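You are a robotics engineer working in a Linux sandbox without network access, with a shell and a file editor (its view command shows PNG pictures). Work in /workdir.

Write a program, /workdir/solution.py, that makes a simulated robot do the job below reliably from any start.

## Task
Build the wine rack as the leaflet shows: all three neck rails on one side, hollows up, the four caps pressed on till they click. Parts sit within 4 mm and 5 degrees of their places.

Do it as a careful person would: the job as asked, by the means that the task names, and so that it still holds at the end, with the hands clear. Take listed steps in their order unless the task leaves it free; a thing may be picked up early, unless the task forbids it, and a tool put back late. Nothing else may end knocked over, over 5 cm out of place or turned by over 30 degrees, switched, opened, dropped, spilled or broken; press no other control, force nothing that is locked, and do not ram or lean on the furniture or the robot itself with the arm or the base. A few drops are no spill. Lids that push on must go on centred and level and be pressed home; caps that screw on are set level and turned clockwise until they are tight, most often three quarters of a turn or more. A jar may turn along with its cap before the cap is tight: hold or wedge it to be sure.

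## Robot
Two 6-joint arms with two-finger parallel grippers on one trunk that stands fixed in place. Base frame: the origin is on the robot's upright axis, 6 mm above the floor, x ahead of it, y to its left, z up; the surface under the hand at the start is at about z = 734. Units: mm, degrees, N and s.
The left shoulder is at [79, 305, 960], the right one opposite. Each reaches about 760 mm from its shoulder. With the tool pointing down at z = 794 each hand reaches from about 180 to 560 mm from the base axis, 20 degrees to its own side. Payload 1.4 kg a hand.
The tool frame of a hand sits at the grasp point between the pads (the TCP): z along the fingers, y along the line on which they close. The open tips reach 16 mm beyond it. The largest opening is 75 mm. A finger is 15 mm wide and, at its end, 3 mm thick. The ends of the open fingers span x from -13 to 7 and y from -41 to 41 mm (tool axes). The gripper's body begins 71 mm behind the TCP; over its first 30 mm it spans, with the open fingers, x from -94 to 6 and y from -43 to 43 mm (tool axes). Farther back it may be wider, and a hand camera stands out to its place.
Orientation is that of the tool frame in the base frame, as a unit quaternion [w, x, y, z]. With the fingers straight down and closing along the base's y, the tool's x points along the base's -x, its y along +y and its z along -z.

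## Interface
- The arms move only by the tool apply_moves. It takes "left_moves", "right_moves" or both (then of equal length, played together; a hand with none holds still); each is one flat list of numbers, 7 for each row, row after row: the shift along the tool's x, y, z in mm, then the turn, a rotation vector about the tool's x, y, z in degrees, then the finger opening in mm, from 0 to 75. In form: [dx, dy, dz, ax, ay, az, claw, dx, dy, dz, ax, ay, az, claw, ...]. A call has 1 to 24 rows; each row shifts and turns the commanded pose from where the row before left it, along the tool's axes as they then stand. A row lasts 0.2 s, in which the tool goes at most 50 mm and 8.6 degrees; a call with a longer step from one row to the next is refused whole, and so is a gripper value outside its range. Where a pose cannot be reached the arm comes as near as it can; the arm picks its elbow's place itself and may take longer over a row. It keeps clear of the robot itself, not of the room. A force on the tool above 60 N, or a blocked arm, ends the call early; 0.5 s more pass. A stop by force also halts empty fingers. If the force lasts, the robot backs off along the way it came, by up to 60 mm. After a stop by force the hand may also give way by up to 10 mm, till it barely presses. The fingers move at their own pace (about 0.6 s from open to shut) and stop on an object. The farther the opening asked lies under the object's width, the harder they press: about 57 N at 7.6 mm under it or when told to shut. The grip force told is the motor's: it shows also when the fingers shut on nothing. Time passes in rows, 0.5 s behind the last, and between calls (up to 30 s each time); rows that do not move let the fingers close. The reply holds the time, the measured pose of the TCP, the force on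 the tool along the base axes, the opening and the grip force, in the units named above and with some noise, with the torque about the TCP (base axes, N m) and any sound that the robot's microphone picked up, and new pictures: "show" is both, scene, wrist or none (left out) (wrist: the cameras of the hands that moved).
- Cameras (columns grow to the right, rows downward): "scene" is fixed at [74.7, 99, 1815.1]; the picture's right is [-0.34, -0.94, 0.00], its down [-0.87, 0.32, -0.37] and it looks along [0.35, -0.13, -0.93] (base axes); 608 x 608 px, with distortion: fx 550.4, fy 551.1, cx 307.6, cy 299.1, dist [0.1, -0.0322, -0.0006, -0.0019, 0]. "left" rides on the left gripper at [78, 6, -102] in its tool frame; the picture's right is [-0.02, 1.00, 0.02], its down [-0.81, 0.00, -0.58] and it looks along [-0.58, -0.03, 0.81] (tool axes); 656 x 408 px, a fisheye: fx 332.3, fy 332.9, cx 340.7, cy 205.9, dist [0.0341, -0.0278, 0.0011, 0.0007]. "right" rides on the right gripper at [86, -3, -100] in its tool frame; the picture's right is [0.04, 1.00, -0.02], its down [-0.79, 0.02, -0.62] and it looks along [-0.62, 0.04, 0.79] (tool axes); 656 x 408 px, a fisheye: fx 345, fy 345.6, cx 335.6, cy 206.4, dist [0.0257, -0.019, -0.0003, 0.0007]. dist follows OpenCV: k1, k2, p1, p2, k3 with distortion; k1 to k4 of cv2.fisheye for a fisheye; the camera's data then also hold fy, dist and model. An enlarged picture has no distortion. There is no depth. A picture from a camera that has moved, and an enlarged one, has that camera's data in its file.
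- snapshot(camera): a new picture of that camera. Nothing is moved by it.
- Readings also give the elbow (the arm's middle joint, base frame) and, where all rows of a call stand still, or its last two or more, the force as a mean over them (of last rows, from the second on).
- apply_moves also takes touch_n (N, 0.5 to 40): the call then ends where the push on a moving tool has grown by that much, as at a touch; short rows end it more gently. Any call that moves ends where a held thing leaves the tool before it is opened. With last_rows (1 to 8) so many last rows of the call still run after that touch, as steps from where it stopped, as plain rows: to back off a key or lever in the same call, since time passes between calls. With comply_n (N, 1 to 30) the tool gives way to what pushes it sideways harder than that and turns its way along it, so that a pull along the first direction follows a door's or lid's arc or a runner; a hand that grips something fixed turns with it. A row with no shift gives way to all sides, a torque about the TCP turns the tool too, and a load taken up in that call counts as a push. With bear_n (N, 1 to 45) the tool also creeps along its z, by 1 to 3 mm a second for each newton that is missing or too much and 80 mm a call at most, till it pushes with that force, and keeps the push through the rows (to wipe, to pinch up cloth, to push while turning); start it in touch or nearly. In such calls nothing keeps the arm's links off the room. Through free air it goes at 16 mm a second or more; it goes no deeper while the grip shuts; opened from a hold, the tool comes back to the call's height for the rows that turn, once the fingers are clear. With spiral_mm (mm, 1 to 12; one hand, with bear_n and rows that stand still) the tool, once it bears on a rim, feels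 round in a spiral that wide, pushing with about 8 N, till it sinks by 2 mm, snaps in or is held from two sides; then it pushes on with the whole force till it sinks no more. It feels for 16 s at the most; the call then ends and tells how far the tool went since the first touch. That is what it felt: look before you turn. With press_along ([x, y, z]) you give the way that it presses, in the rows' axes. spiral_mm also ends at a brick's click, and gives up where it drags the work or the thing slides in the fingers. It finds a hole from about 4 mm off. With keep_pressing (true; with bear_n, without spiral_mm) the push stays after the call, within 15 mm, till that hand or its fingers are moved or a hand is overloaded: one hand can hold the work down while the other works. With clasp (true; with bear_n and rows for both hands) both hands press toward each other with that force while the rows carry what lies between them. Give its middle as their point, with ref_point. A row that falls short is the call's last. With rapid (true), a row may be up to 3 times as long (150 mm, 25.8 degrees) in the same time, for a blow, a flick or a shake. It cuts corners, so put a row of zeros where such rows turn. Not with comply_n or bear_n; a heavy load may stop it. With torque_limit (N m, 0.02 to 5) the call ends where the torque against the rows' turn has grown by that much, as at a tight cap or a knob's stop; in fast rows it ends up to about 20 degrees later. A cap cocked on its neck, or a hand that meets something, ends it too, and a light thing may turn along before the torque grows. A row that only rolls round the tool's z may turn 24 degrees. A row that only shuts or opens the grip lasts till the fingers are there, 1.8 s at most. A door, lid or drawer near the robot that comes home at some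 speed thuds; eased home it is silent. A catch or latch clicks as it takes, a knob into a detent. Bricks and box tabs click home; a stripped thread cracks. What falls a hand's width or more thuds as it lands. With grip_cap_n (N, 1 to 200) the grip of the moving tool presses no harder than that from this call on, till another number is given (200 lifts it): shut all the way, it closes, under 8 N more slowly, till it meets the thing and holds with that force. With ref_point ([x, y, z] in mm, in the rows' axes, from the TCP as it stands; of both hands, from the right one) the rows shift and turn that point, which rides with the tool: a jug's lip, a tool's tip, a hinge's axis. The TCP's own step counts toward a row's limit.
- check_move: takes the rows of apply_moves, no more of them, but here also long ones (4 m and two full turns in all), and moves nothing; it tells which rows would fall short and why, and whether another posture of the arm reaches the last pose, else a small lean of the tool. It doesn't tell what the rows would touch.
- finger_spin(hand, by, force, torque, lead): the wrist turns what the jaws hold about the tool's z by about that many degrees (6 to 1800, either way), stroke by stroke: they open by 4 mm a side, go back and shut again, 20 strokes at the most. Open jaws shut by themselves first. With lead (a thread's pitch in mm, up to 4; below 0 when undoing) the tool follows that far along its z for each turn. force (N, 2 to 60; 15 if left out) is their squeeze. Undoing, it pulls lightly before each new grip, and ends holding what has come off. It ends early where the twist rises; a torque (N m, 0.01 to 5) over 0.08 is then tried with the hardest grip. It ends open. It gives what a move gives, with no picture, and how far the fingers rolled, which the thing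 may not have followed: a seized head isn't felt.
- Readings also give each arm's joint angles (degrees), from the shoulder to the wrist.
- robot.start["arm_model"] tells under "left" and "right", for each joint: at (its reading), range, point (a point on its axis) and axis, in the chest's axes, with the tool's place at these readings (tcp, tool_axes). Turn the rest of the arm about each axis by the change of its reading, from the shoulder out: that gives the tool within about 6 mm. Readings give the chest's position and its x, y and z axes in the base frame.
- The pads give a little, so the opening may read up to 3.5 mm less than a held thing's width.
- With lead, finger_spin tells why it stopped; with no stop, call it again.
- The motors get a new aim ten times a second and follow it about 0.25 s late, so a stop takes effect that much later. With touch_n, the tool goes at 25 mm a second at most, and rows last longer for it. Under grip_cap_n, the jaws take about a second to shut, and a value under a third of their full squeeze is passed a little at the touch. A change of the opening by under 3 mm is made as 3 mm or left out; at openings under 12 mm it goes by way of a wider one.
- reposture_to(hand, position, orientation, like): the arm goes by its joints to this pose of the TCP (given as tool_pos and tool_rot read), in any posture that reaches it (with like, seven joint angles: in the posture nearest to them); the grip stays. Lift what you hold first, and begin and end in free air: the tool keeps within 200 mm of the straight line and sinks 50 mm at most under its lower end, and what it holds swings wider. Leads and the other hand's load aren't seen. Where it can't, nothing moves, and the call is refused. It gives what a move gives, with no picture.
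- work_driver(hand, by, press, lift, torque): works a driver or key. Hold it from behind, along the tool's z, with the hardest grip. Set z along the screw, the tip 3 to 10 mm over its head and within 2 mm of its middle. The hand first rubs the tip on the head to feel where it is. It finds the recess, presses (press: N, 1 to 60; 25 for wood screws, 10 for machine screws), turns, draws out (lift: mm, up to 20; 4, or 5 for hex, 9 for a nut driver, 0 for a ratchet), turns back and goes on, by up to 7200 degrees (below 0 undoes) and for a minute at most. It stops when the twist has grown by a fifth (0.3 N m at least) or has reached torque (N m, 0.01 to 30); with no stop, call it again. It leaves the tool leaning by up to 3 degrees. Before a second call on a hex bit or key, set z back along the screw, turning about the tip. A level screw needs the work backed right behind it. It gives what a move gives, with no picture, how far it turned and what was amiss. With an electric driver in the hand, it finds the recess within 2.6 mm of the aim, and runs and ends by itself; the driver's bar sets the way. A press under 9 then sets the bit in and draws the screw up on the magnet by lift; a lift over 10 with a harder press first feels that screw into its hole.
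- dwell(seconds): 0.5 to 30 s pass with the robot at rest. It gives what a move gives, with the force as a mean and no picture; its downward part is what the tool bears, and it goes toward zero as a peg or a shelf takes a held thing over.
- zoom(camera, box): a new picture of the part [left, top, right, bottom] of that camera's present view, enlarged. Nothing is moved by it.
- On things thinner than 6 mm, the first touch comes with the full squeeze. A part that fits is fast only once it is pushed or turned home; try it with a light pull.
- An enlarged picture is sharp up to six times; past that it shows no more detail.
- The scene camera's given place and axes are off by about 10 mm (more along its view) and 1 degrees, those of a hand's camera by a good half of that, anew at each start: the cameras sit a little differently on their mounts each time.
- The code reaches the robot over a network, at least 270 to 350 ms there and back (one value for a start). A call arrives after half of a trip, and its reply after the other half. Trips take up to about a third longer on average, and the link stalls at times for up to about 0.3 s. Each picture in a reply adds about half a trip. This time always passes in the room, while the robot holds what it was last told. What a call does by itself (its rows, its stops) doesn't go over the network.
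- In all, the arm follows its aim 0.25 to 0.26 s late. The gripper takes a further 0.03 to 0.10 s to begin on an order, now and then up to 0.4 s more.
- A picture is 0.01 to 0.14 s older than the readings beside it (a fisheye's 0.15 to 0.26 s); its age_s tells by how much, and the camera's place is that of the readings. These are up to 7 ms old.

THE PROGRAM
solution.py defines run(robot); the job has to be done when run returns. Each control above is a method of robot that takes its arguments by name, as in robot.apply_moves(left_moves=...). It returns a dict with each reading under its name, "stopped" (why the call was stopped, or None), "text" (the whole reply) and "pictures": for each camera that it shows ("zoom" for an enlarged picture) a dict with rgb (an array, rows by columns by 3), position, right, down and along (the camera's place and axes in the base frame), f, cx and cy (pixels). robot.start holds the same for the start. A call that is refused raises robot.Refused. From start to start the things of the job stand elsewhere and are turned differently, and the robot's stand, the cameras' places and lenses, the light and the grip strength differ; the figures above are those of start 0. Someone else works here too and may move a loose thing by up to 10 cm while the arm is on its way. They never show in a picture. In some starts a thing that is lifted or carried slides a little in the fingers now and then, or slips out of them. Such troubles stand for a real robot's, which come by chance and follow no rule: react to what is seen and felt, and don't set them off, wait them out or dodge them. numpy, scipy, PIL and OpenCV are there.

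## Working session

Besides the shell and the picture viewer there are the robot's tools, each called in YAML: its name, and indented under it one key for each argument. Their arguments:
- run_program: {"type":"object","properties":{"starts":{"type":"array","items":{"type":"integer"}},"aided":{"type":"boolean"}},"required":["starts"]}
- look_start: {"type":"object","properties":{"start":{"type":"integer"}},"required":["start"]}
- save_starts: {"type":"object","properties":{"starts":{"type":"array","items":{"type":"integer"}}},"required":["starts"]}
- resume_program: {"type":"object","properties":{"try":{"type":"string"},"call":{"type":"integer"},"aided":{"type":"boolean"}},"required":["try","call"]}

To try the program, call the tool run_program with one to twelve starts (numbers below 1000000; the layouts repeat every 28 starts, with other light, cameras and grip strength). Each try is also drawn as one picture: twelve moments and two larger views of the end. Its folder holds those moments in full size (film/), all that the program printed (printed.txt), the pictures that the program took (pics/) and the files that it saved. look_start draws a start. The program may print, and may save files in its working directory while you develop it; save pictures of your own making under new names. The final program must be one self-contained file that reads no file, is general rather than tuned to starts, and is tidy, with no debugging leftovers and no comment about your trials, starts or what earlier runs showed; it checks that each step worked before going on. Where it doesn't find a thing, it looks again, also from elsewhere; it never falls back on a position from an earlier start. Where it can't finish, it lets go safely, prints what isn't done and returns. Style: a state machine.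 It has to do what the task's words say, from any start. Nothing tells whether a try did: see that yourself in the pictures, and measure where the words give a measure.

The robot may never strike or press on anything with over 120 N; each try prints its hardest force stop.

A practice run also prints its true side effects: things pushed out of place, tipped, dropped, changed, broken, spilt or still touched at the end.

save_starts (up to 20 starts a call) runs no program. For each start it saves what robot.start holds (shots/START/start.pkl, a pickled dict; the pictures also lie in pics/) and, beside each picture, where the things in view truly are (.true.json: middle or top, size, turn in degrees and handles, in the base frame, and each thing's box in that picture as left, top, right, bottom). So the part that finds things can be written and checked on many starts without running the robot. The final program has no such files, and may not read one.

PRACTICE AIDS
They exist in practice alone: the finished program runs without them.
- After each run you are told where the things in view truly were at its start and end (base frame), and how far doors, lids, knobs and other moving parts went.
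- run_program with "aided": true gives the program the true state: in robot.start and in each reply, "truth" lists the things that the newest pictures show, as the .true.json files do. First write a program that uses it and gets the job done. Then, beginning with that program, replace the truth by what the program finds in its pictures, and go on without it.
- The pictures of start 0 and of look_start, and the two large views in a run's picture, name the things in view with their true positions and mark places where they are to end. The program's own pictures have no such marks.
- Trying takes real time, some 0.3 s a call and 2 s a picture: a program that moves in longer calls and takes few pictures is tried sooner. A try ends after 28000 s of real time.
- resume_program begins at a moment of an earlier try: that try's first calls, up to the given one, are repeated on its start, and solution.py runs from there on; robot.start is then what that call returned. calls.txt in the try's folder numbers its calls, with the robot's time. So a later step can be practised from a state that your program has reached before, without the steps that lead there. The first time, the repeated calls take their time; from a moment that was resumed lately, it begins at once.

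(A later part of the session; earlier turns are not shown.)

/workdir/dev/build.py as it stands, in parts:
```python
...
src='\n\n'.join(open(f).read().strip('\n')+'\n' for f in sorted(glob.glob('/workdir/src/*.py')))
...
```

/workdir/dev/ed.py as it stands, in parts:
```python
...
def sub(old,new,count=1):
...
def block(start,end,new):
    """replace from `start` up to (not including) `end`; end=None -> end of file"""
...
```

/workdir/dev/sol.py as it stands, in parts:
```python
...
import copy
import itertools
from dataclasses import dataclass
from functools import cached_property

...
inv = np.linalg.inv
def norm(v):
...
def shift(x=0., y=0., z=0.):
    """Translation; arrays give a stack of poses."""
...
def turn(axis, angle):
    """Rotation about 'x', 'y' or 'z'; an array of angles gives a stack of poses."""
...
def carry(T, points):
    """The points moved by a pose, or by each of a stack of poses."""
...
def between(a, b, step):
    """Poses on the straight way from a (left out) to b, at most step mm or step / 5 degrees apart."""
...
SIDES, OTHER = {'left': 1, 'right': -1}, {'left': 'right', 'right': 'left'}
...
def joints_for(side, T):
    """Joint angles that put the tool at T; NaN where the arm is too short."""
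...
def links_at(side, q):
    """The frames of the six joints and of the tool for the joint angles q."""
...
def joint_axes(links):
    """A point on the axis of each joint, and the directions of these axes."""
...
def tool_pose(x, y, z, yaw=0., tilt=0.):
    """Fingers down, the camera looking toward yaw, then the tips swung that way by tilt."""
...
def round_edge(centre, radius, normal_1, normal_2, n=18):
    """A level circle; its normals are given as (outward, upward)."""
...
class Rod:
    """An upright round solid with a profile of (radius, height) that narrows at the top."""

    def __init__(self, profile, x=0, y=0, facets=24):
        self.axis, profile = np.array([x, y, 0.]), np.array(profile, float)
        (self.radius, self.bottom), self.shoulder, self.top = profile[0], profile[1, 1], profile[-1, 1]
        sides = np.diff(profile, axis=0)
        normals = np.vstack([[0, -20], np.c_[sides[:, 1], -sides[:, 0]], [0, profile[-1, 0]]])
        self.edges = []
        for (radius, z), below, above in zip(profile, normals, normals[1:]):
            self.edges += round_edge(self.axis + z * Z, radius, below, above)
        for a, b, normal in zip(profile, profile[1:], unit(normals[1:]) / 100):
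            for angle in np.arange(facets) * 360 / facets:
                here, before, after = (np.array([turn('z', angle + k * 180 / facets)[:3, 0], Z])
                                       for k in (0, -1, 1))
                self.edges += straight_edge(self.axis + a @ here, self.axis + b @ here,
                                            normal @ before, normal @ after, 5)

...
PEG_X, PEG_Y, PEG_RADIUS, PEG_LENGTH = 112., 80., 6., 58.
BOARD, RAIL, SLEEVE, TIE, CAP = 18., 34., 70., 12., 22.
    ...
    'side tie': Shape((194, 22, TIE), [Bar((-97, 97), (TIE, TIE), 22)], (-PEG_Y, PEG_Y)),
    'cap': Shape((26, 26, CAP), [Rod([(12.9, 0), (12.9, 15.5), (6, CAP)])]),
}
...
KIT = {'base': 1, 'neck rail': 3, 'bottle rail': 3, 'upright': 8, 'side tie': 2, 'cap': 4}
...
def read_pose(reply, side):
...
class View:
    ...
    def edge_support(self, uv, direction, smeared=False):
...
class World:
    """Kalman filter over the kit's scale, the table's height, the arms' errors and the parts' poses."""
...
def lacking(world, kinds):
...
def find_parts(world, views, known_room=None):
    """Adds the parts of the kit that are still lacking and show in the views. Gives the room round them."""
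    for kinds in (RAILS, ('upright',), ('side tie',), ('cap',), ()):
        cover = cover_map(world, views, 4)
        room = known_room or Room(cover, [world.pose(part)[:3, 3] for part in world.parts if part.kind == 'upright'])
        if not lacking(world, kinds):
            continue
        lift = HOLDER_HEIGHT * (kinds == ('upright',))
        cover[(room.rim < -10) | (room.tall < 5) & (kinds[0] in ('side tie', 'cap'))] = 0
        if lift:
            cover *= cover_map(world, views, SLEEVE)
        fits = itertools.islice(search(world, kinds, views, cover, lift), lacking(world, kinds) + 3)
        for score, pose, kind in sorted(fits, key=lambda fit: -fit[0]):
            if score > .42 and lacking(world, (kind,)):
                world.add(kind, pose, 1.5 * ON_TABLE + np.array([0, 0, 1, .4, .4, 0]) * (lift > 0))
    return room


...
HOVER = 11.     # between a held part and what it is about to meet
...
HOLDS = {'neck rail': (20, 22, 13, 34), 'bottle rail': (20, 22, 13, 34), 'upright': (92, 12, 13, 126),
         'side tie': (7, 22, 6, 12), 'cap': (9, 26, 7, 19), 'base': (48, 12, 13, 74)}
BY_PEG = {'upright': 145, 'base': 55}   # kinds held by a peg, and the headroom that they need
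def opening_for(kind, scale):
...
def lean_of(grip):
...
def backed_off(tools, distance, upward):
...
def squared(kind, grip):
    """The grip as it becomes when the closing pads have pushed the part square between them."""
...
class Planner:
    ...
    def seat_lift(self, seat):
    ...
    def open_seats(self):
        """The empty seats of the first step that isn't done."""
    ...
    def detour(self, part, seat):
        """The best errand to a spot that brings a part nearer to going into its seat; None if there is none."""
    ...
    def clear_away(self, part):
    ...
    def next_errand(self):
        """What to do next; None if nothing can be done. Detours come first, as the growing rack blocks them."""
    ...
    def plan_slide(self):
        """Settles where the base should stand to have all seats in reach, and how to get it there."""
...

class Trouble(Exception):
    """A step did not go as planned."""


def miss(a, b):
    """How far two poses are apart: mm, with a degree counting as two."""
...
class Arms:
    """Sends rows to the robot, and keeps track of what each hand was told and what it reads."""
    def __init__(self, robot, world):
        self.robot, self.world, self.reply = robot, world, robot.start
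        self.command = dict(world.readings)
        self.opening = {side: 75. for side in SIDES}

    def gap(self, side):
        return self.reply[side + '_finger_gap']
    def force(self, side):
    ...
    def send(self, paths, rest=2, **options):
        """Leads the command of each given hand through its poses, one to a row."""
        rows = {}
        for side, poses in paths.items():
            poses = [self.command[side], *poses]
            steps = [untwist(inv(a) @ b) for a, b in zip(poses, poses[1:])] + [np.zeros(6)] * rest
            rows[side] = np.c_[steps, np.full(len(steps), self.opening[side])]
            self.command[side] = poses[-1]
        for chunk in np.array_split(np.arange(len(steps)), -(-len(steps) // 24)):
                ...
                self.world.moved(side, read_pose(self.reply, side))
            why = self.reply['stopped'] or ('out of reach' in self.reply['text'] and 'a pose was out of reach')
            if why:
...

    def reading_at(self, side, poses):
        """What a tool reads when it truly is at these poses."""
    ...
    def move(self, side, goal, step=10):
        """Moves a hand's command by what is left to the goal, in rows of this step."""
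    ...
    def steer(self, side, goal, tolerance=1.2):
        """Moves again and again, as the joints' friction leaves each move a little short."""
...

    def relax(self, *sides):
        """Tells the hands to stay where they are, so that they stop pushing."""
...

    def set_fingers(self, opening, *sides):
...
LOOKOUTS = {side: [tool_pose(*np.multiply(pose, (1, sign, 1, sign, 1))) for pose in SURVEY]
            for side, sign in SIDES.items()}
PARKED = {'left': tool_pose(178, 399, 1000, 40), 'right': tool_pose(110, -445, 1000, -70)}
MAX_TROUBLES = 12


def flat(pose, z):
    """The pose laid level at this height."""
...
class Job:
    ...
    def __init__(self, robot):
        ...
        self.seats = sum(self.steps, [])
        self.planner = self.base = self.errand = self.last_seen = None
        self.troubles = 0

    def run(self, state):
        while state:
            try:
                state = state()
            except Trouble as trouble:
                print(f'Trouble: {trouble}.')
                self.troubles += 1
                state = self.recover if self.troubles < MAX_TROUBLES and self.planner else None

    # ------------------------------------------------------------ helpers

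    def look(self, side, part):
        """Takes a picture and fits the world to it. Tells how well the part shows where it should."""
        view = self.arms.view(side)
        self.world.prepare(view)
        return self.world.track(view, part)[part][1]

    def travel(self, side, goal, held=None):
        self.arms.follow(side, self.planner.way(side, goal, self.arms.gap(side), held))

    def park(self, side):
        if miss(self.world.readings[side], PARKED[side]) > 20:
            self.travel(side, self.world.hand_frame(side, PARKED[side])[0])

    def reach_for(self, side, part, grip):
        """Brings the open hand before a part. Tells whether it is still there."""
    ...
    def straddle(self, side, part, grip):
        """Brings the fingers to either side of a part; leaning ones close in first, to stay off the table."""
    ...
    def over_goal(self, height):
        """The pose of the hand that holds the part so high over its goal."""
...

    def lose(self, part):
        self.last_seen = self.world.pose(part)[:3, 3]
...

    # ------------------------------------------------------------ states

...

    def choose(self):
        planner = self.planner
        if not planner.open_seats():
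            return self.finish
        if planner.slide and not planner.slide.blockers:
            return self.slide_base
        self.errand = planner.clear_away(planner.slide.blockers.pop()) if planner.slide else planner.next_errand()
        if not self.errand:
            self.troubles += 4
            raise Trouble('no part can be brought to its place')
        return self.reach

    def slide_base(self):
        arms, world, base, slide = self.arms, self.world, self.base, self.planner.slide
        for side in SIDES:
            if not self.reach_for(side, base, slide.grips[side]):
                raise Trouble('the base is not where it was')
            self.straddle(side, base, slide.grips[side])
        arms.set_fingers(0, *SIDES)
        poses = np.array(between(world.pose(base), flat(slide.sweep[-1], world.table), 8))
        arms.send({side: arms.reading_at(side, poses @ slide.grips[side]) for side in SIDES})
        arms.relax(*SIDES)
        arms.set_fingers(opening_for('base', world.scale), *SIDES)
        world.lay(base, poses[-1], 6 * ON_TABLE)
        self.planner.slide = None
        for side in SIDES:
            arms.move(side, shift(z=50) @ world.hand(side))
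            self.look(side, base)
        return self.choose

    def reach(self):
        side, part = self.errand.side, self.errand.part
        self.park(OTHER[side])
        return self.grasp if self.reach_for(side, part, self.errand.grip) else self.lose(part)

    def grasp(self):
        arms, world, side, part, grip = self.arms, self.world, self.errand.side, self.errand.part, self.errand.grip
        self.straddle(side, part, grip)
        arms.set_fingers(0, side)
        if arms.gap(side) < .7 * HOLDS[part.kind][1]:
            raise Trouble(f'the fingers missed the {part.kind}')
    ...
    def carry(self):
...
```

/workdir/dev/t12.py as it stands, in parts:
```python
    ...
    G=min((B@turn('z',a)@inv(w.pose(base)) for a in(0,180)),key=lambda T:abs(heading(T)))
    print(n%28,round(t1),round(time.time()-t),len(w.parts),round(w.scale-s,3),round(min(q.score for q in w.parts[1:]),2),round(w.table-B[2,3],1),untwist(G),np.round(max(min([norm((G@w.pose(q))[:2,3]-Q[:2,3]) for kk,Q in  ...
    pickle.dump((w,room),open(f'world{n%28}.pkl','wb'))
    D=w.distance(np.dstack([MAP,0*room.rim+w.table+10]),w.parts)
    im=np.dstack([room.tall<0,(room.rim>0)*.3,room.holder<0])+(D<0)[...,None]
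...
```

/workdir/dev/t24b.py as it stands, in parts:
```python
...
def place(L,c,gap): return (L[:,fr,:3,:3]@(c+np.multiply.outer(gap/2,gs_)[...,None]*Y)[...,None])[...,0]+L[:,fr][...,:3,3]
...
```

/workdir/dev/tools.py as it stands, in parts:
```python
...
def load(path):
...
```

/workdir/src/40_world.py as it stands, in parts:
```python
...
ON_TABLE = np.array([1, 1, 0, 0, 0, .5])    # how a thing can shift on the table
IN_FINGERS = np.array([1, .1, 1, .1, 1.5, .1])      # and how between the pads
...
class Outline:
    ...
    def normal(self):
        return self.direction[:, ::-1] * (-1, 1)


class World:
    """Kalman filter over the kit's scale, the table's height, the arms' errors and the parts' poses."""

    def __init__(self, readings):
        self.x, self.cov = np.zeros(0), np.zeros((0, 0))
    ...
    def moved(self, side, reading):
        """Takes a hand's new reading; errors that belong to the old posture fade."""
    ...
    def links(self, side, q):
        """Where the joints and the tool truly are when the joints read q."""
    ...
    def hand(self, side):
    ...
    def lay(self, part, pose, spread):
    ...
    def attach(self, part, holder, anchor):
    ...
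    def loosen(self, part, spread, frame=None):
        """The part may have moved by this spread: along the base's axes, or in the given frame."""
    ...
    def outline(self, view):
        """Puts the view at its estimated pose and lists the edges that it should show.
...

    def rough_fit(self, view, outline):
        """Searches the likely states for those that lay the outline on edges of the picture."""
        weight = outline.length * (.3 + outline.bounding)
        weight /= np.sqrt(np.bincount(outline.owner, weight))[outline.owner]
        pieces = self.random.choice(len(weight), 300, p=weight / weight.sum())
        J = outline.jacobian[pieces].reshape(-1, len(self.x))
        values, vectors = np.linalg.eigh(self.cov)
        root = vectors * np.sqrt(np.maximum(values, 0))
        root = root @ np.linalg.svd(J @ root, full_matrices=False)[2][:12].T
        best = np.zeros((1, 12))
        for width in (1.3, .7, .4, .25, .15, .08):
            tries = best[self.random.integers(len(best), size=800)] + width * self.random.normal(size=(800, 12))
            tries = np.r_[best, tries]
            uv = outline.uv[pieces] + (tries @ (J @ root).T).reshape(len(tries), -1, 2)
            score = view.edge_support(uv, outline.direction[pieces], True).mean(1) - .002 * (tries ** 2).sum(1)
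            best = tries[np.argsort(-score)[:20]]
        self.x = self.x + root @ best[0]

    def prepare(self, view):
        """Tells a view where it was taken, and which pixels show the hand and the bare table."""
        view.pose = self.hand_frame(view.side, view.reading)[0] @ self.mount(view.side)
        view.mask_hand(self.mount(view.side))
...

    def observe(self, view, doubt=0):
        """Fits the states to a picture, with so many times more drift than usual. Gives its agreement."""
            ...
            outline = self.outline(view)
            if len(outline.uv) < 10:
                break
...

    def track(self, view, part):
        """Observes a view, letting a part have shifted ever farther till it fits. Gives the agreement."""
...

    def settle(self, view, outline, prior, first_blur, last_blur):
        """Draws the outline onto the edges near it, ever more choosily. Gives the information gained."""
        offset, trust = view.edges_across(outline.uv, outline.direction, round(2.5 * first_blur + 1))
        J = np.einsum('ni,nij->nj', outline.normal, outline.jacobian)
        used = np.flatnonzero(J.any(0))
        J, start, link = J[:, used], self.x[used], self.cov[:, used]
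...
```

```bash
cd /workdir/dev && cat > x1.py <<'EOF'
def _jac(side, q, p):
    points, axes = joint_axes(links_at(side, q))
    return np.c_[np.cross(axes, p - points) / 1000, axes]
def run(robot):
    import pickle
    world=World({s:read_pose(robot.start,s) for s in SIDES});arms=Arms(robot,world);D=[]
    side = 'right'
    def log(F):
        q, qc = joints_for(side, world.readings[side]), joints_for(side, arms.command[side])
        D.append((F,q,qc,arms.force(side),arms.reply[side + '_wrist_torque'],arms.reply['text']))
    arms.set_fingers(0, side)
    x,y=(330,-490) if robot.start['left_tool_pos'][0]==308.5 else (330,-440)
    for tilt, lean in ((35, 0), (10, 18), (-15, 0)):
        T = tool_pose(x, y, 800, -30, tilt) @ turn('x', lean)
        arms.send({side: between(arms.command[side], shift(z=120*(tilt==35))@T, 30)})
        arms.send({side: between(arms.command[side], T, 30)})
        for _ in range(40):
            arms.send({side: [shift(z=-2.5)@arms.command[side]]})
            if arms.force(side)[2]>5: break
        q0 = joints_for(side, world.readings[side]); J = _jac(side, q0, carry(world.readings[side], (0, 0, 16)))
        log(0)
        for F in (5, 10, 20, 30, 40, 30, 20, 10, 0):
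            qc = q0 + np.array([.72, .72, .72, 2, 2, 2]) * (J[:, 2] * -F)
            arms.send({side: between(arms.command[side], links_at(side, qc)[6], 3)}, rest=4)
            log(F)
        arms.send({side: between(arms.command[side], T, 10)})
    pickle.dump(D,open('data.pkl','wb'));print('\n'*3000)
EOF
cat sol.py x1.py > ../solution.py
```

```text
(no output)
```

run_program:
  starts: [0,2]

```text
start 0: the program crashed; ended at 44 s after 27 calls; force stops 0; side effects: none; picture: runs/015_start0/film.png
truly, at the start (base frame, mm): wine rack base middle [449.0, -85.0, 769.0], turned 171.0 degrees; neck rail middle [327.0, 251.0, 750.0], turned 79.0 degrees; bottle rail middle [525.0, 303.0, 750.0], turned -109.0 degrees; rack upright middle [361.0, -239.0, 801.0], turned -77.0 degrees; rack upright middle [336.0, -273.0, 801.0], turned -86.0 degrees; rack upright middle [312.0, -302.0, 801.0], turned 180.0 degrees; rack upright middle [288.0, -358.0, 801.0], turned 76.0 degrees; neck rail middle [419.0, 295.0, 750.0], turned -114.0 degrees; bottle rail middle [455.0, 265.0, 750.0], turned 66.0 degrees; rack upright middle [400.0, -264.0, 801.0], turned 81.0 degrees; rack upright middle [379.0, -312.0, 801.0], turned 131.0 degrees; rack upright middle [367.0, -349.0, 801.0], turned 162.0 degrees; rack upright middle [348.0, -384.0, 801.0], turned 164.0 degrees; neck rail middle [561.0, 239.0, 750.0], turned 76.0 degrees; bottle rail middle [595.0, 126.0, 750.0], turned -105.0 degrees; side tie middle [201.0, -264.0, 739.0], turned -105.0 degrees
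truly, at the end (base frame, mm): wine rack base middle [449.0, -85.0, 769.0], turned 171.0 degrees; neck rail middle [327.0, 251.0, 750.0], turned 79.0 degrees; bottle rail middle [525.0, 303.0, 750.0], turned -109.0 degrees; rack upright middle [361.0, -239.0, 801.0], turned -77.0 degrees; rack upright middle [336.0, -273.0, 801.0], turned -86.0 degrees; rack upright middle [312.0, -302.0, 801.0], turned 180.0 degrees; rack upright middle [288.0, -358.0, 801.0], turned 76.0 degrees; neck rail middle [419.0, 295.0, 750.0], turned -114.0 degrees; bottle rail middle [455.0, 265.0, 750.0], turned 66.0 degrees; rack upright middle [400.0, -264.0, 801.0], turned 81.0 degrees; rack upright middle [379.0, -312.0, 801.0], turned 131.0 degrees; rack upright middle [367.0, -349.0, 801.0], turned 162.0 degrees; rack upright middle [348.0, -384.0, 801.0], turned 164.0 degrees; neck rail middle [561.0, 239.0, 750.0], turned 76.0 degrees; bottle rail middle [595.0, 126.0, 750.0], turned -105.0 degrees; side tie middle [201.0, -264.0, 739.0], turned -105.0 degrees
Traceback (most recent call last):
  File "solution.py", line 1734, in run
    arms.send({side: between(arms.command[side], links_at(side, qc)[6], 3)}, rest=4)
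    ~~~~~~~~~^^^^^^^^^^^^^^^^^^^^^^^^^^^^^^^^^^^^^^^^^^^^^^^^^^^^^^^^^^^^^^^^^^^^^^^
  File "solution.py", line 1417, in send
    raise Trouble(why)
<run_path>.Trouble: a pose was out of reach

start 2: the program crashed; ended at 38 s after 22 calls; force stops 0; side effects: none; picture: runs/015_start2/film.png
truly, at the start (base frame, mm): wine rack base middle [447.0, 75.0, 784.0], turned 176.0 degrees; neck rail middle [523.0, 392.0, 763.0], turned -101.0 degrees; bottle rail middle [398.0, 377.0, 763.0], turned 73.0 degrees; rack upright middle [387.0, -149.0, 817.0], turned -114.0 degrees; rack upright middle [401.0, -186.0, 817.0], turned -117.0 degrees; rack upright middle [390.0, -233.0, 817.0], turned 42.0 degrees; rack upright middle [348.0, -294.0, 817.0], turned 21.0 degrees; neck rail middle [346.0, 482.0, 763.0], turned 88.0 degrees; bottle rail middle [468.0, 407.0, 763.0], turned -98.0 degrees; rack upright middle [459.0, -148.0, 817.0], turned -19.0 degrees; rack upright middle [429.0, -212.0, 817.0], turned -39.0 degrees; rack upright middle [436.0, -247.0, 817.0], turned 77.0 degrees; rack upright middle [410.0, -299.0, 817.0], turned 140.0 degrees; neck rail middle [579.0, 366.0, 763.0], turned -102.0 degrees; bottle rail middle [612.0, 322.0, 763.0], turned -103.0 degrees; side tie middle [264.0, -216.0, 752.0], turned -99.0 degrees
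truly, at the end (base frame, mm): wine rack base middle [447.0, 75.0, 784.0], turned 176.0 degrees; neck rail middle [523.0, 392.0, 763.0], turned -101.0 degrees; bottle rail middle [398.0, 377.0, 763.0], turned 73.0 degrees; rack upright middle [387.0, -149.0, 817.0], turned -114.0 degrees; rack upright middle [401.0, -186.0, 817.0], turned -117.0 degrees; rack upright middle [390.0, -233.0, 817.0], turned 42.0 degrees; rack upright middle [348.0, -294.0, 817.0], turned 21.0 degrees; neck rail middle [346.0, 482.0, 763.0], turned 88.0 degrees; bottle rail middle [468.0, 407.0, 763.0], turned -98.0 degrees; rack upright middle [459.0, -148.0, 817.0], turned -19.0 degrees; rack upright middle [429.0, -212.0, 817.0], turned -39.0 degrees; rack upright middle [436.0, -247.0, 817.0], turned 77.0 degrees; rack upright middle [410.0, -299.0, 817.0], turned 140.0 degrees; neck rail middle [579.0, 366.0, 763.0], turned -102.0 degrees; bottle rail middle [612.0, 322.0, 763.0], turned -103.0 degrees; side tie middle [264.0, -216.0, 752.0], turned -99.0 degrees
Traceback (most recent call last):
  File "solution.py", line 1734, in run
    arms.send({side: between(arms.command[side], links_at(side, qc)[6], 3)}, rest=4)
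    ~~~~~~~~~^^^^^^^^^^^^^^^^^^^^^^^^^^^^^^^^^^^^^^^^^^^^^^^^^^^^^^^^^^^^^^^^^^^^^^^
  File "solution.py", line 1417, in send
    raise Trouble(why)
<run_path>.Trouble: a pose was out of reach
```

```bash
cd /workdir/dev && cat > t30.py <<'EOF'
from tools import *
for n in (0,2):
    D=pickle.load(open(f'../runs/015_start{n}/data.pkl','rb'));A=[];B=[]
    for F,q,qc,f,m,text in D:
        L=links_at('right',q);points,axes=joint_axes(L);J=np.c_[np.cross(axes,L[6][:3,3]-points)/1000,axes];tau=J@np.r_[f,m]
        if n==0: print(F,f,'lag',q-qc,'tau',tau,L[6][:3,3].round(1))
        A.append(q-qc);B.append(tau)
    A,B=np.array(A),np.array(B);print('deg/Nm',(A*A).sum(0)/(A*B).sum(0),(A*B).sum(0)/(B*B).sum(0))
print(D[4][5])
EOF
python t30.py
```

```text
Traceback (most recent call last):
  File "/workdir/dev/t30.py", line 3, in <module>
    D=pickle.load(open(f'../runs/015_start{n}/data.pkl','rb'));A=[];B=[]
                  ~~~~^^^^^^^^^^^^^^^^^^^^^^^^^^^^^^^^^^^^^^^
FileNotFoundError: [Errno 2] No such file or directory: '../runs/015_start0/data.pkl'
```

```bash
cd /workdir/dev && python - <<'EOF'
s=open('x1.py').read()
s=s.replace("x,y=(330,-490) if robot.start['left_tool_pos'][0]==308.5 else (330,-440)","x,y=(450,-480) if robot.start['left_tool_pos'][0]==308.5 else (440,-440)")
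s=s.replace("            arms.send({side: between(arms.command[side], links_at(side, qc)[6], 3)}, rest=4)\n","            try: arms.send({side: between(arms.command[side], links_at(side, qc)[6], 3)}, rest=4)\n            except Trouble: print(arms.reply['text']); break\n")
open('x1.py','w').write(s)
EOF
cat sol.py x1.py > ../solution.py
```

```text
(no output)
```

run_program:
  starts: [0,2]

```text
start 0: the program crashed; ended at 124 s after 74 calls; force stops 3, the hardest at 64 N; side effects: none; picture: runs/016_start0/film.png
truly, at the start (base frame, mm): wine rack base middle [449.0, -85.0, 769.0], turned 171.0 degrees; neck rail middle [327.0, 251.0, 750.0], turned 79.0 degrees; bottle rail middle [525.0, 303.0, 750.0], turned -109.0 degrees; rack upright middle [361.0, -239.0, 801.0], turned -77.0 degrees; rack upright middle [336.0, -273.0, 801.0], turned -86.0 degrees; rack upright middle [312.0, -302.0, 801.0], turned 180.0 degrees; rack upright middle [288.0, -358.0, 801.0], turned 76.0 degrees; neck rail middle [419.0, 295.0, 750.0], turned -114.0 degrees; bottle rail middle [455.0, 265.0, 750.0], turned 66.0 degrees; rack upright middle [400.0, -264.0, 801.0], turned 81.0 degrees; rack upright middle [379.0, -312.0, 801.0], turned 131.0 degrees; rack upright middle [367.0, -349.0, 801.0], turned 162.0 degrees; rack upright middle [348.0, -384.0, 801.0], turned 164.0 degrees; neck rail middle [561.0, 239.0, 750.0], turned 76.0 degrees; bottle rail middle [595.0, 126.0, 750.0], turned -105.0 degrees; side tie middle [201.0, -264.0, 739.0], turned -105.0 degrees
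truly, at the end (base frame, mm): wine rack base middle [449.0, -85.0, 769.0], turned 171.0 degrees; neck rail middle [327.0, 251.0, 750.0], turned 79.0 degrees; bottle rail middle [525.0, 303.0, 750.0], turned -109.0 degrees; rack upright middle [361.0, -239.0, 801.0], turned -77.0 degrees; rack upright middle [336.0, -273.0, 801.0], turned -86.0 degrees; rack upright middle [312.0, -302.0, 801.0], turned 180.0 degrees; rack upright middle [288.0, -358.0, 801.0], turned 76.0 degrees; neck rail middle [419.0, 295.0, 750.0], turned -114.0 degrees; bottle rail middle [455.0, 265.0, 750.0], turned 66.0 degrees; rack upright middle [400.0, -264.0, 801.0], turned 81.0 degrees; rack upright middle [379.0, -312.0, 801.0], turned 131.0 degrees; rack upright middle [367.0, -349.0, 801.0], turned 162.0 degrees; rack upright middle [348.0, -384.0, 801.0], turned 164.0 degrees; neck rail middle [561.0, 239.0, 750.0], turned 76.0 degrees; bottle rail middle [595.0, 126.0, 750.0], turned -105.0 degrees; side tie middle [201.0, -264.0, 739.0], turned -105.0 degrees
 now the measured one
clock: 84.2
left_tool_pos: [308.5, 370.4, 959.2]
left_tool_rot: [-0.002, -0.001, 1.0, 0.005]
left_force: [-0.3, -0.3, -0.2]
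left_wrist_torque: [-0.01, -0.01, -0.02]
left_finger_gap: 75.1
left_grip_force: 0.1
left_joint angles: [-13.3, 6.6, 0.0, 102.4, 71.1, 90.6, -13.1]
left_elbow: [109.0, 312.2, 1222.1]
right_tool_pos: [441.1, -477.2, 748.6]
right_tool_rot: [0.017, 0.253, 0.946, -0.201]
right_force: [1.4, 3.9, 19.9]
right_wrist_torque: [0.13, -0.09, -0.1]
right_finger_gap: 0.0
right_grip_force: 0.1
right_joint angles: [-17.2, 54.0, 0.0, 81.9, 41.1, 113.1, 12.1]
right_elbow: [283.0, -369.0, 1115.1]
right joints allow a turn about the tool's z of: [110.0, -130.0]
chest position: [-0.2, 0.1, 960.0]
chest axes: [[1.0, 0.0, 0.0002], [0.0, 1.0, -0.0004], [-0.0002, 0.0004, 1.0]]
stops so far: 2, the hardest at 64 N
stopped in row 8 (right hand): the force on the tool passed its limit at 64 N (the readings are from after the stop); the commanded pose is now the measured one
clock: 121.8
left_tool_pos: [308.5, 370.4, 959.2]
left_tool_rot: [-0.002, -0.001, 1.0, 0.005]
left_force: [-0.3, 0.5, -0.9]
left_wrist_torque: [0.02, 0.01, -0.02]
left_finger_gap: 75.1
left_grip_force: 0.1
left_joint angles: [-13.3, 6.6, 0.0, 102.4, 71.1, 90.6, -13.1]
left_elbow: [109.0, 312.2, 1222.1]
right_tool_pos: [440.2, -477.9, 749.3]
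right_tool_rot: [-0.115, 0.261, 0.958, 0.037]
right_force: [-1.0, 0.1, 16.4]
right_wrist_torque: [-0.04, -0.18, 0.02]
right_finger_gap: 0.0
right_grip_force: 0.0
right_joint angles: [-26.2, 74.5, 0.0, 42.7, 76.7, 88.4, 4.1]
right_elbow: [306.0, -420.9, 1030.0]
right joints allow a turn about the tool's z of: [110.0, -120.0]
chest position: [-0.1, 0.3, 960.0]
chest axes: [[1.0, 0.0, 0.0001], [0.0, 1.0, -0.0002], [-0.0001, 0.0002, 1.0]]
stops so far: 3, the hardest at 64 N
stopped in row 5 (right hand): the force on the tool passed its limit at 61 N (the readings are from after the stop); the commanded pose is now the measured one
Traceback (most recent call last):
  File "solution.py", line 1737, in run
    arms.send({side: between(arms.command[side], T, 10)})
    ~~~~~~~~~^^^^^^^^^^^^^^^^^^^^^^^^^^^^^^^^^^^^^^^^^^^^
  File "solution.py", line 1417, in send
    raise Trouble(why)
<run_path>.Trouble: a pose was out of reach

start 2: the program ran to its end; ended at 105 s after 60 calls; force stops 3, the hardest at 69 N; side effects: none; picture: runs/016_start2/film.png
truly, at the start (base frame, mm): wine rack base middle [447.0, 75.0, 784.0], turned 176.0 degrees; neck rail middle [523.0, 392.0, 763.0], turned -101.0 degrees; bottle rail middle [398.0, 377.0, 763.0], turned 73.0 degrees; rack upright middle [387.0, -149.0, 817.0], turned -114.0 degrees; rack upright middle [401.0, -186.0, 817.0], turned -117.0 degrees; rack upright middle [390.0, -233.0, 817.0], turned 42.0 degrees; rack upright middle [348.0, -294.0, 817.0], turned 21.0 degrees; neck rail middle [346.0, 482.0, 763.0], turned 88.0 degrees; bottle rail middle [468.0, 407.0, 763.0], turned -98.0 degrees; rack upright middle [459.0, -148.0, 817.0], turned -19.0 degrees; rack upright middle [429.0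, -212.0, 817.0], turned -39.0 degrees; rack upright middle [436.0, -247.0, 817.0], turned 77.0 degrees; rack upright middle [410.0, -299.0, 817.0], turned 140.0 degrees; neck rail middle [579.0, 366.0, 763.0], turned -102.0 degrees; bottle rail middle [612.0, 322.0, 763.0], turned -103.0 degrees; side tie middle [264.0, -216.0, 752.0], turned -99.0 degrees
truly, at the end (base frame, mm): wine rack base middle [447.0, 75.0, 784.0], turned 176.0 degrees; neck rail middle [523.0, 392.0, 763.0], turned -101.0 degrees; bottle rail middle [398.0, 377.0, 763.0], turned 73.0 degrees; rack upright middle [387.0, -149.0, 817.0], turned -114.0 degrees; rack upright middle [401.0, -186.0, 817.0], turned -117.0 degrees; rack upright middle [390.0, -233.0, 817.0], turned 42.0 degrees; rack upright middle [348.0, -294.0, 817.0], turned 21.0 degrees; neck rail middle [346.0, 482.0, 763.0], turned 88.0 degrees; bottle rail middle [468.0, 407.0, 763.0], turned -98.0 degrees; rack upright middle [459.0, -148.0, 817.0], turned -19.0 degrees; rack upright middle [429.0, -212.0, 817.0], turned -39.0 degrees; rack upright middle [436.0, -247.0, 817.0], turned 77.0 degrees; rack upright middle [410.0, -299.0, 817.0], turned 140.0 degrees; neck rail middle [579.0, 366.0, 763.0], turned -102.0 degrees; bottle rail middle [612.0, 322.0, 763.0], turned -103.0 degrees; side tie middle [264.0, -216.0, 752.0], turned -99.0 degrees
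```

```bash
cd /workdir/dev && sed -i 's/015_/016_/' t30.py && python t30.py; grep -h reach ../runs/016*/printed.txt
```

```text
<run_path>.Trouble: a pose was out of reachTraceback (most recent call last):
  File "/workdir/dev/t30.py", line 3, in <module>
    D=pickle.load(open(f'../runs/016_start{n}/data.pkl','rb'));A=[];B=[]
                  ~~~~^^^^^^^^^^^^^^^^^^^^^^^^^^^^^^^^^^^^^^^
FileNotFoundError: [Errno 2] No such file or directory: '../runs/016_start0/data.pkl'
```

```bash
cd /workdir/dev && sed -i 's/for n in (0,2)/for n in (2,)/; s/if n==0: //; s/^print(D.*//' t30.py && python t30.py
```

```text
0 [-1.55  0.9   6.09] lag [ 0.08 -0.32 -0.09  0.57  0.26 -0.11] tau [ 0.1  -2.07 -0.86 -0.3  -0.    0.05] [ 439.5 -440.1  761.6]
5 [-6.73  2.87 23.57] lag [ 0.03 -1.16 -0.34 -2.07  0.25  0.01] tau [ 0.16 -7.59 -2.74 -0.77  0.14 -0.02] [ 438.1 -439.8  759.1]
10 [-12.93   6.63  39.19] lag [ 0.06 -1.8  -0.77 -4.    0.6  -0.15] tau [  0.66 -12.06  -3.4   -0.8    0.17   0.  ] [ 434.8 -439.3  753.3]
0 [-2.77  0.37  6.64] lag [-0.    0.79  0.14  1.01 -0.28 -0.04] tau [-0.24 -2.01 -0.21  0.8   0.25 -0.11] [ 432.6 -437.4  762.1]
5 [ 3.12  3.65 27.36] lag [ 0.3  -0.19 -0.97  0.98  1.5  -0.63] tau [  1.63 -10.63  -5.56   0.46   0.53  -0.05] [ 427.9 -437.4  756.9]
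10 [ 5.27  6.53 40.26] lag [ 0.45 -0.88 -1.35  0.97  2.56 -0.83] tau [  3.02 -15.68  -8.19   0.64   0.75  -0.13] [ 425.1 -437.3  752.1]
0 [ 4.21 -1.48  5.86] lag [-0.6   0.6   0.98  0.04 -0.67 -0.02] tau [ 0.02 -3.14 -2.12 -0.38 -0.09  0.07] [ 432.7 -439.5  763.9]
5 [10.41 -5.46 27.54] lag [-0.41 -1.53  1.32 -0.03 -1.45  0.12] tau [ -0.55 -13.    -7.35   0.17  -0.29   0.03] [ 429.6 -437.1  759.2]
10 [ 7.16 -4.73 37.47] lag [-0.56 -1.62  0.03  1.58 -1.92  0.07] tau [ -0.74 -16.25  -7.72   1.91  -0.35   0.01] [ 427.9 -436.5  753.9]
deg/Nm [0.45 0.13 0.77 2.74 3.97 8.05] [0.19 0.09 0.03 1.48 3.36 3.42]
```

```bash
cd /workdir
cd dev && python - <<'EOF'
from ed import *
block("    def rough_fit(self","    def prepare(",'''    def rough_fit(self, view, outline):
        """Searches the likely states for those that lay the outline on edges of the picture."""
        values, vectors = np.linalg.eigh(self.cov)
        root = vectors * np.sqrt(np.maximum(values, 0))
        weight = outline.length * (.3 + outline.bounding)
        weight /= np.sqrt(np.bincount(outline.owner, weight))[outline.owner]
        weight /= weight.sum()
        shares, sizes, modes = np.linalg.svd(outline.across @ root * np.sqrt(weight)[:, None], full_matrices=False)
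        telling = shares ** 2 @ (sizes ** 2 / (sizes ** 2 + .3))
        pieces = self.random.choice(len(weight), 300, p=(weight + telling / telling.sum()) / 2)
        root = root @ modes[:12].T
        motions, best = (outline.jacobian[pieces] @ root).reshape(-1, 12), np.zeros((1, 12))
        for width in (1.3, .7, .4, .25, .15, .08):
            tries = best[self.random.integers(len(best), size=800)] + width * self.random.normal(size=(800, 12))
            tries = np.r_[best, tries]
            uv = outline.uv[pieces] + (tries @ motions.T).reshape(len(tries), -1, 2)
            score = view.edge_support(uv, outline.direction[pieces], True).mean(1) - .002 * (tries ** 2).sum(1)
            best = tries[np.argsort(-score)[:20]]
        self.x = self.x + root @ best[0]

''')
sub('''        return self.direction[:, ::-1] * (-1, 1)
''','''        return self.direction[:, ::-1] * (-1, 1)

    @property
    def across(self):
        """How far each state moves each piece across itself."""
        return np.einsum('ni,nij->nj', self.normal, self.jacobian)
''')
sub("        J = np.einsum('ni,nij->nj', outline.normal, outline.jacobian)\n","        J = outline.across\n")
sub("if len(outline.uv) < 10:","if len(outline.uv) < 15:")
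block("    def track(self","    def settle(",'''    def track(self, view, parts):
        """Observes a view, letting these parts have shifted ever farther till they fit. Gives their shares."""
        self.moved(view.side, view.reading)
        prior, fits, unsure = (self.x, self.cov), [], parts
        for doubt, times in enumerate((.7, 4, 12, 12)):
            self.x, self.cov = (values.copy() for values in prior)
            for part in parts:
                spread, frame = (IN_FINGERS, self.hand(part.holder)) if part.holder in SIDES else (ON_TABLE, None)
                if not isinstance(part.holder, Part):
                    self.loosen(part, spread * (times if part in unsure else .7), frame)
            agreement = self.observe(view, min(doubt, 2))
            shares = np.array([agreement[part][1] for part in parts])
            fits.append((shares.sum() - .05 * doubt, self.x, self.cov, shares))
            if min(shares) > .75:
                break
            if not doubt:
                unsure = list(itertools.compress(parts, shares <= .75))
        _, self.x, self.cov, shares = max(fits, key=lambda fit: fit[0])
        return shares

''')
sub('''    def __init__(self, profile, x=0, y=0, facets=24):''','''    def __init__(self, profile, x=0, y=0, crease=1., facets=24):''')
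sub('''[0, profile[-1, 0]]])
        self.edges = []
        for (radius, z), below, above in zip(profile, normals, normals[1:]):
            self.edges += round_edge(self.axis + z * Z, radius, below, above)''','''[0, profile[-1, 0]]])
        self.edges = []
        for (radius, z), below, above in zip(profile, normals, normals[1:]):
            self.edges += round_edge(self.axis + z * Z, radius, crease * below, crease * above)''')
sub('''that narrows at the top."""''','''that narrows at the top.

    A small crease says that its circles show only where they bound it.
    """''')
sub("(12.9, 15.5), (6, CAP)])]","(12.9, 15.5), (6, CAP)], crease=.001)]")
sub("cover[(room.rim < -10) | (room.tall < 5)","cover[(room.rim < -10) | (room.tall < 5)")

sub('''    def relax(self, *sides):''','''    def bear_down(self, side, newtons):
        """Adds to a hand's push, straight down: each joint is aimed ahead by as much as it will give."""
        reading = self.world.readings[side]
        points, axes = joint_axes(self.world.links(side, joints_for(side, reading)))
        levers = np.cross(axes, self.world.hand(side)[:3, 3] - points)[:, 2] / 1000
        aim = links_at(side, joints_for(side, self.command[side]) - JOINT_GIVE * levers * newtons)[6]
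        self.send({side: between(self.command[side], aim, 3)}, rest=3)

    def relax(self, *sides):''')
sub('''class Trouble(Exception):''','''JOINT_GIVE = np.array([.2, .21, .27, 3.5, 3.5, 3.5])    # degrees for each N m


class Trouble(Exception):''')
sub('''        self.opening = {side: 75. for side in SIDES}
''','''        self.opening = {side: 75. for side in SIDES}
        self.clicks = 0
''')
sub('''            why = self.reply['stopped'] or''','''            self.clicks += 'click' in self.reply['text']
            why = self.reply['stopped'] or''')

block("    def run(self, state):","    def travel(",'''    def run(self, state):
        while state:
            try:
                state = state()
            except (Trouble, self.arms.robot.Refused) as trouble:
                print(f'Trouble: {trouble}.')
                self.troubles += 1
                if state == self.give_up:
                    state = self.report
                else:
                    state = self.recover if self.troubles < MAX_TROUBLES and self.planner else self.give_up

    # ------------------------------------------------------------ helpers

    def look(self, side, part):
        """Takes a picture and fits the world to it. Tells whether the part and the rack show where they should."""
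        view = self.arms.view(side)
        self.world.prepare(view)
        shares = self.world.track(view, [part, self.base])
        self.rack_astray = shares[1] < .5
        return shares[0] > .55

''')
sub("        self.troubles = 0\n","        self.troubles, self.rack_astray = 0, False\n")
block("    def choose(self):","def run(robot):",'''    def choose(self):
        planner, self.errand = self.planner, None
        if not planner.open_seats():
            return self.finish
        if self.rack_astray or lacking(self.world, KIT):
            return self.search
        if planner.slide and not planner.slide.blockers:
            return self.slide_base
        self.errand = planner.clear_away(planner.slide.blockers[0]) if planner.slide else planner.next_errand()
        if not self.errand:
            raise Trouble('no part can be brought to its place')
        return self.reach

    def slide_base(self):
        arms, world, base, slide = self.arms, self.world, self.base, self.planner.slide
        self.park('right')
        for side in SIDES:
            if not self.reach_for(side, base, slide.grips[side]) or miss(world.pose(base), slide.sweep[0]) > 25:
                raise Trouble('the base is not where it was')
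            self.straddle(side, base, slide.grips[side])
        arms.set_fingers(0, *SIDES)
        if min(map(arms.gap, SIDES)) < PEG_RADIUS:
            raise Trouble('the fingers missed a peg of the base')
        poses = np.array(between(world.pose(base), flat(slide.sweep[-1], world.table), 8))
        arms.send({side: arms.reading_at(side, poses @ slide.grips[side]) for side in SIDES})
        arms.relax(*SIDES)
        arms.set_fingers(opening_for('base', world.scale), *SIDES)
        world.lay(base, poses[-1], 6 * ON_TABLE)
        self.planner.slide = None
        for side in SIDES:
            arms.move(side, shift(z=50) @ world.hand(side))
            self.look(side, base)
        self.park('right')
        return self.choose

    def reach(self):
        side, part = self.errand.side, self.errand.part
        planned = self.world.pose(part)
        self.park(OTHER[side])
        if not self.reach_for(side, part, self.errand.grip):
            return self.lose(part)
        return self.choose if self.rack_astray or norm((self.world.pose(part) - planned)[:3, 3]) > 8 else self.grasp

    def grasp(self):
        arms, world, side, part, grip = self.arms, self.world, self.errand.side, self.errand.part, self.errand.grip
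        self.straddle(side, part, grip)
        arms.set_fingers(0, side)
        if not self.holding():
            raise Trouble(f'the fingers missed the {part.kind}')
        down = world.hand(side)
        world.attach(part, side, inv(squared(part.kind, inv(world.pose(part)) @ down)))
        world.loosen(part, np.array([1, .3, 1, .5, 1, .5]) + lean_of(grip) / 10, down)
        arms.move(side, shift(z=HOVER) @ down, 6)
        if not self.look(side, part):
            arms.move(side, down, 3)
            return self.lose(part)
        if part.kind in BY_PEG:
            arms.move(side, shift(z=40) @ down, 6)
        return self.carry

    def carry(self):
        errand, planner = self.errand, self.planner
        self.travel(errand.side, self.over_goal(planner.seat_lift(errand.seat) if errand.spot is None else HOVER), errand.part)
        if not self.look(errand.side, errand.part) or self.rack_astray and errand.spot is None:
            raise Trouble(f'the {errand.part.kind} or the rack does not show where it should')
        return self.insert if errand.spot is None else self.set_down

    def set_down(self):
        side = self.errand.side
        self.arms.steer(side, self.over_goal(5))
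        self.arms.move(side, self.over_goal(-1.5), 3)
        return self.release

    def insert(self):
        arms, world, side, part, seat = self.arms, self.world, self.errand.side, self.errand.part, self.errand.seat
        top = seat.depth * world.scale
        arms.steer(side, self.over_goal(top + 7), 3)
        arms.steer(side, self.over_goal(top + 3), 1.5)
        if not self.look(side, part) or self.rack_astray:
            raise Trouble(f'the {seat.kind} does not show over its place')
        arms.steer(side, self.over_goal(top + 2))
        lag = inv(world.readings[side]) @ arms.command[side]
        for height in np.linspace(top - 7, -2, round(top / 12) + (seat.kind != 'cap')):
            goal = arms.reading_at(side, self.over_goal(height)) @ lag
            arms.send({side: between(arms.command[side], goal, 3)})
            if self.height() > min(height + 8, top - 3) and arms.force(side)[2] > 7:
                raise Trouble(f'the {seat.kind} does not go on')
        return self.press if seat.kind == 'cap' else self.release

    def press(self):
        arms, side = self.arms, self.errand.side
        clicks, eased = arms.clicks, arms.command[side]
        for _ in range(16):
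            if arms.clicks == clicks and norm(arms.force(side)) < HARDEST_PRESS and self.height() > -25:
                arms.bear_down(side, 4)
        arms.send({side: between(arms.command[side], eased, 5)})
        if arms.clicks == clicks:
            raise Trouble('the cap did not click')
        return self.release

    def release(self):
        arms, world, side, part, seat = self.arms, self.world, self.errand.side, self.errand.part, self.errand.seat
        seated = self.errand.spot is None
        if seated and not (self.look(side, part) and norm((world.pose(part) - self.goal())[:3, 3]) < 3.5) and part.kind != 'cap':
            raise Trouble(f'the {part.kind} is not in its place')
        arms.relax(side)
        arms.set_fingers(max(arms.gap(side) + 8, opening_for(part.kind, world.scale)), side)
        if seated:
            world.attach(part, self.base, seat.anchor @ self.errand.turn)
            world.loosen(part, (.3, .3, 1, .2, .2, .1))
        else:
            world.lay(part, flat(world.pose(part), world.table), 2 * ON_TABLE)
        arms.move(side, backed_off(world.hand(side), 25, seated or part.kind in BY_PEG))
        if not self.look(side, part):
            return self.lose(part)
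        if seated:
            seat.part, self.troubles = part, 0
        elif self.planner.slide:
            self.planner.slide.blockers.pop(0)
        return self.choose

    def recover(self):
        arms, world, errand = self.arms, self.world, self.errand
        arms.relax(*SIDES)
        if not errand:
            for side in SIDES:
                if arms.opening[side] == 0:
                    arms.set_fingers(opening_for('base', world.scale), side)
                    self.rack_astray = True
            if not any(seat.part for seat in self.seats):
                self.planner.plan_slide()
            return self.choose
        side, part = errand.side, errand.part
        part.troubles += 1
        if part.holder == side and self.holding():
            if norm((world.pose(part) - self.goal())[:2, 3]) < 15 and errand.spot is None:
                arms.move(side, shift(z=self.planner.seat_lift(errand.seat) - self.height()) @ world.hand(side), 4)
            self.look(side, part)
            if part.troubles % 3 == 0:
                self.errand = self.planner.detour(part, errand.seat) or errand
            return self.carry
        return self.lose(part) if arms.opening[side] == 0 or part.holder != 'table' else self.choose

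    def search(self):
        """Looks for the parts that are lacking, first from above where one was last seen."""
        world, views = self.world, []
        lookouts = [(side, pose) for side in SIDES for pose in LOOKOUTS[side]]
        if self.rack_astray:
            self.troubles += 20
            raise Trouble('the rack is astray')
        for side, pose in sorted(lookouts, key=lambda lookout: norm((carry(lookout[1], (-100, 0, 240)) - self.last_seen)[:2]))[:6]:
            try:
                self.park(OTHER[side])
                self.travel(side, pose)
            except Trouble:
                continue
            self.arms.set_fingers(75, side)
            views.append(self.arms.view(side))
            world.prepare(views[-1])
            world.observe(views[-1])
            if len(views) > 1:
                find_parts(world, views, self.planner.room)
            if not lacking(world, KIT):
                if self.planner.slide:
                    self.planner.plan_slide()
                return self.choose
        self.troubles += 20
        raise Trouble('a part is not to be seen')

    def finish(self):
        for side in SIDES:
            self.park(side)
        return self.report

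    def give_up(self):
        return self.report

    def report(self):
        empty = Counter(seat.kind for seat in self.seats if not seat.part)
        print('Not fitted: ' + ', '.join(f'{n} x {kind}' for kind, n in empty.items()) if empty else 'The rack is built.')


''')
block("    def lose(self, part):","    # ------------------------------------------------------------ states",'''    def holding(self):
        return self.arms.gap(self.errand.side) > .7 * HOLDS[self.errand.part.kind][1]

    def lose(self, part):
        """Lets go of a part that is not where it should be, and forgets its place."""
        self.arms.set_fingers(opening_for(part.kind, self.world.scale), self.errand.side)
        self.last_seen = self.world.pose(part)[:3, 3]
        self.world.parts.remove(part)
        return self.choose

''')
sub("MAX_TROUBLES = 12\n","MAX_TROUBLES = 12       # since the last part went in\nHARDEST_PRESS = 50\n")
sub("import itertools\n","import itertools\nfrom collections import Counter\n")
sub("self.planner = self.base = self.errand = self.last_seen = None\n","self.planner = self.base = self.errand = None\n        self.last_seen = np.zeros(3)\n")
s=open('t12.py').read()
s=s.replace("round(min(q.score for q in w.parts[1:]),2),","").split("    D=w.distance")[0]
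open('t12.py','w').write(s)
EOF
python build.py; (python t12.py 0 > /tmp/a.txt 2>&1 &  python t12.py 1 > /tmp/b.txt 2>&1; wait); cat /tmp/a.txt /tmp/b.txt | cut -c1-110
```

```text
0 17 40 21 -0.0 7.4 [ 3.86  4.45 -7.37  0.    0.   -0.51] 2.7
2 16 37 21 0.002 3.3 [ 1.86 -1.81 -3.33  0.    0.   -0.2 ] 3.0
4 15 38 21 -0.004 4.5 [15.21 -1.73 -4.51  0.    0.   -0.97] 2.4
6 16 39 21 0.002 2.7 [-5.3   3.29 -2.71  0.    0.   -0.83] 2.3
8 15 36 21 -0.001 6.0 [-6.85 -0.1  -5.99  0.    0.    0.48] 1.9
12 12 32 21 0.005 -1.3 [-1.07  3.11  1.31  0.    0.   -1.14] 3.0
17 13 33 21 -0.003 4.7 [ 2.36 -1.1  -4.67  0.    0.    1.29] 1.5
23 13 33 21 -0.0 4.3 [-13.92   0.02  -4.28   0.     0.     2.01] 1.7
1 16 39 21 0.003 -0.6 [-0.69 -3.25  0.55  0.    0.    1.41] 2.3
3 15 38 21 0.005 0.1 [-1.89 -4.94 -0.09  0.    0.    2.39] 2.8
5 16 38 21 -0.001 3.3 [-2.38  0.04 -3.35  0.    0.    0.78] 1.2
7 16 36 21 0.0 0.8 [ 2.51  6.28 -0.76  0.    0.   -1.71] 3.0
9 14 35 21 -0.002 6.7 [-7.39  4.11 -6.68  0.    0.   -0.9 ] 1.9
14 12 31 21 0.001 -0.9 [ 2.23  3.4   0.95  0.    0.   -1.31] 4.0
19 13 33 21 0.001 2.1 [ 1.76 -0.38 -2.15  0.    0.    0.21] 1.3
26 13 32 21 0.003 1.8 [ 2.66  0.66 -1.77  0.    0.   -0.68] 1.7
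```

```bash
cd /workdir/dev; (python t14.py 0 1 2 3 4 5 6 7 > /tmp/a.txt 2>&1 &  python t14.py 8 9 12 14 17 19 23 26 > /tmp/b.txt 2>&1; wait); cat /tmp/a.txt /tmp/b.txt
```

```text
0 6s move [446. -85.] 172 -> [407. -40.] 150 | ~bL9:(10, 8, 5) EXC Trouble('there is no clear way for the arm') [25, 12, 1389]
1 17s move [612. -10.] 11 -> [364.  26.] 149 ~cR1:(10, 0, -2) EXC Trouble('there is no clear way for the arm') [21, 12, 1389]
2 4s move [445.  78.] 176 -> [357.  62.] 171 | ~bL16:(25, -8, -99) EXC Trouble('there is no clear way for the arm') [25, 12, 1389]
3 6s move [405.  87.] 84 -> [365.  56.] 117 | ~nL16:(10, 16, -86) EXC Trouble('there is no clear way for the arm') [25, 12, 1389]
4 4s move [403. 187.] 177 -> [372. 185.] 18 | ~bL11:(44, -8, -5) EXC Trouble('there is no clear way for the arm') [25, 12, 1389]
5 11s move [408.  87.] 82 -> [331.  74.] 103 ~cR1:(10, 0, -1) EXC Trouble('there is no clear way for the arm') [21, 12, 1389]
6 5s move [475.   1.] 170 -> [401.   2.] 141 | ~nL11:(10, 16, 5) EXC Trouble('there is no clear way for the arm') [25, 12, 1389]
7 11s move [516.  -7.] 83 -> [434.  -7.] 106 ~bL2:(5, 0, 4) EXC Trouble('there is no clear way for the arm') [21, 12, 1389]
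8 4s move [472.  31.] 72 -> [422.  57.] 51 | ~nR14:(44, -8, -104) EXC Trouble('there is no clear way for the arm') [25, 12, 1389]
9 5s move [433.  86.] 158 -> [374.  44.] 119 ~sR1:(10, 0, -3) EXC Trouble('there is no clear way for the arm') [21, 12, 1389]
12 4s move [431.  69.] 173 -> [366.  78.] 125 | ~nL8:(10, -8, -5) EXC Trouble('there is no clear way for the arm') [25, 12, 1389]
14 4s move [389. 313.] 87 -> [331. 201.] 108 | ~cL1:(15, 0, -4) EXC Trouble('there is no clear way for the arm') [25, 12, 1389]
17 5s move [399. 217.] 87 -> [399. 193.] 114 | ~nL8:(5, -8, -4) EXC Trouble('there is no clear way for the arm') [25, 12, 1389]
19 3s | ~nL30:(-14, -16, -94) EXC Trouble('there is no clear way for the arm') [25, 12, 1389]
23 11s move [547.  58.] 90 -> [368.  44.] 100 ~nL4:(0, 0, 4) EXC Trouble('there is no clear way for the arm') [21, 12, 1389]
26 5s move [423. 150.] 109 -> [363. 150.] 122 | ~nL28:(17, 32, -107) EXC Trouble('there is no clear way for the arm') [25, 12, 1389]
```

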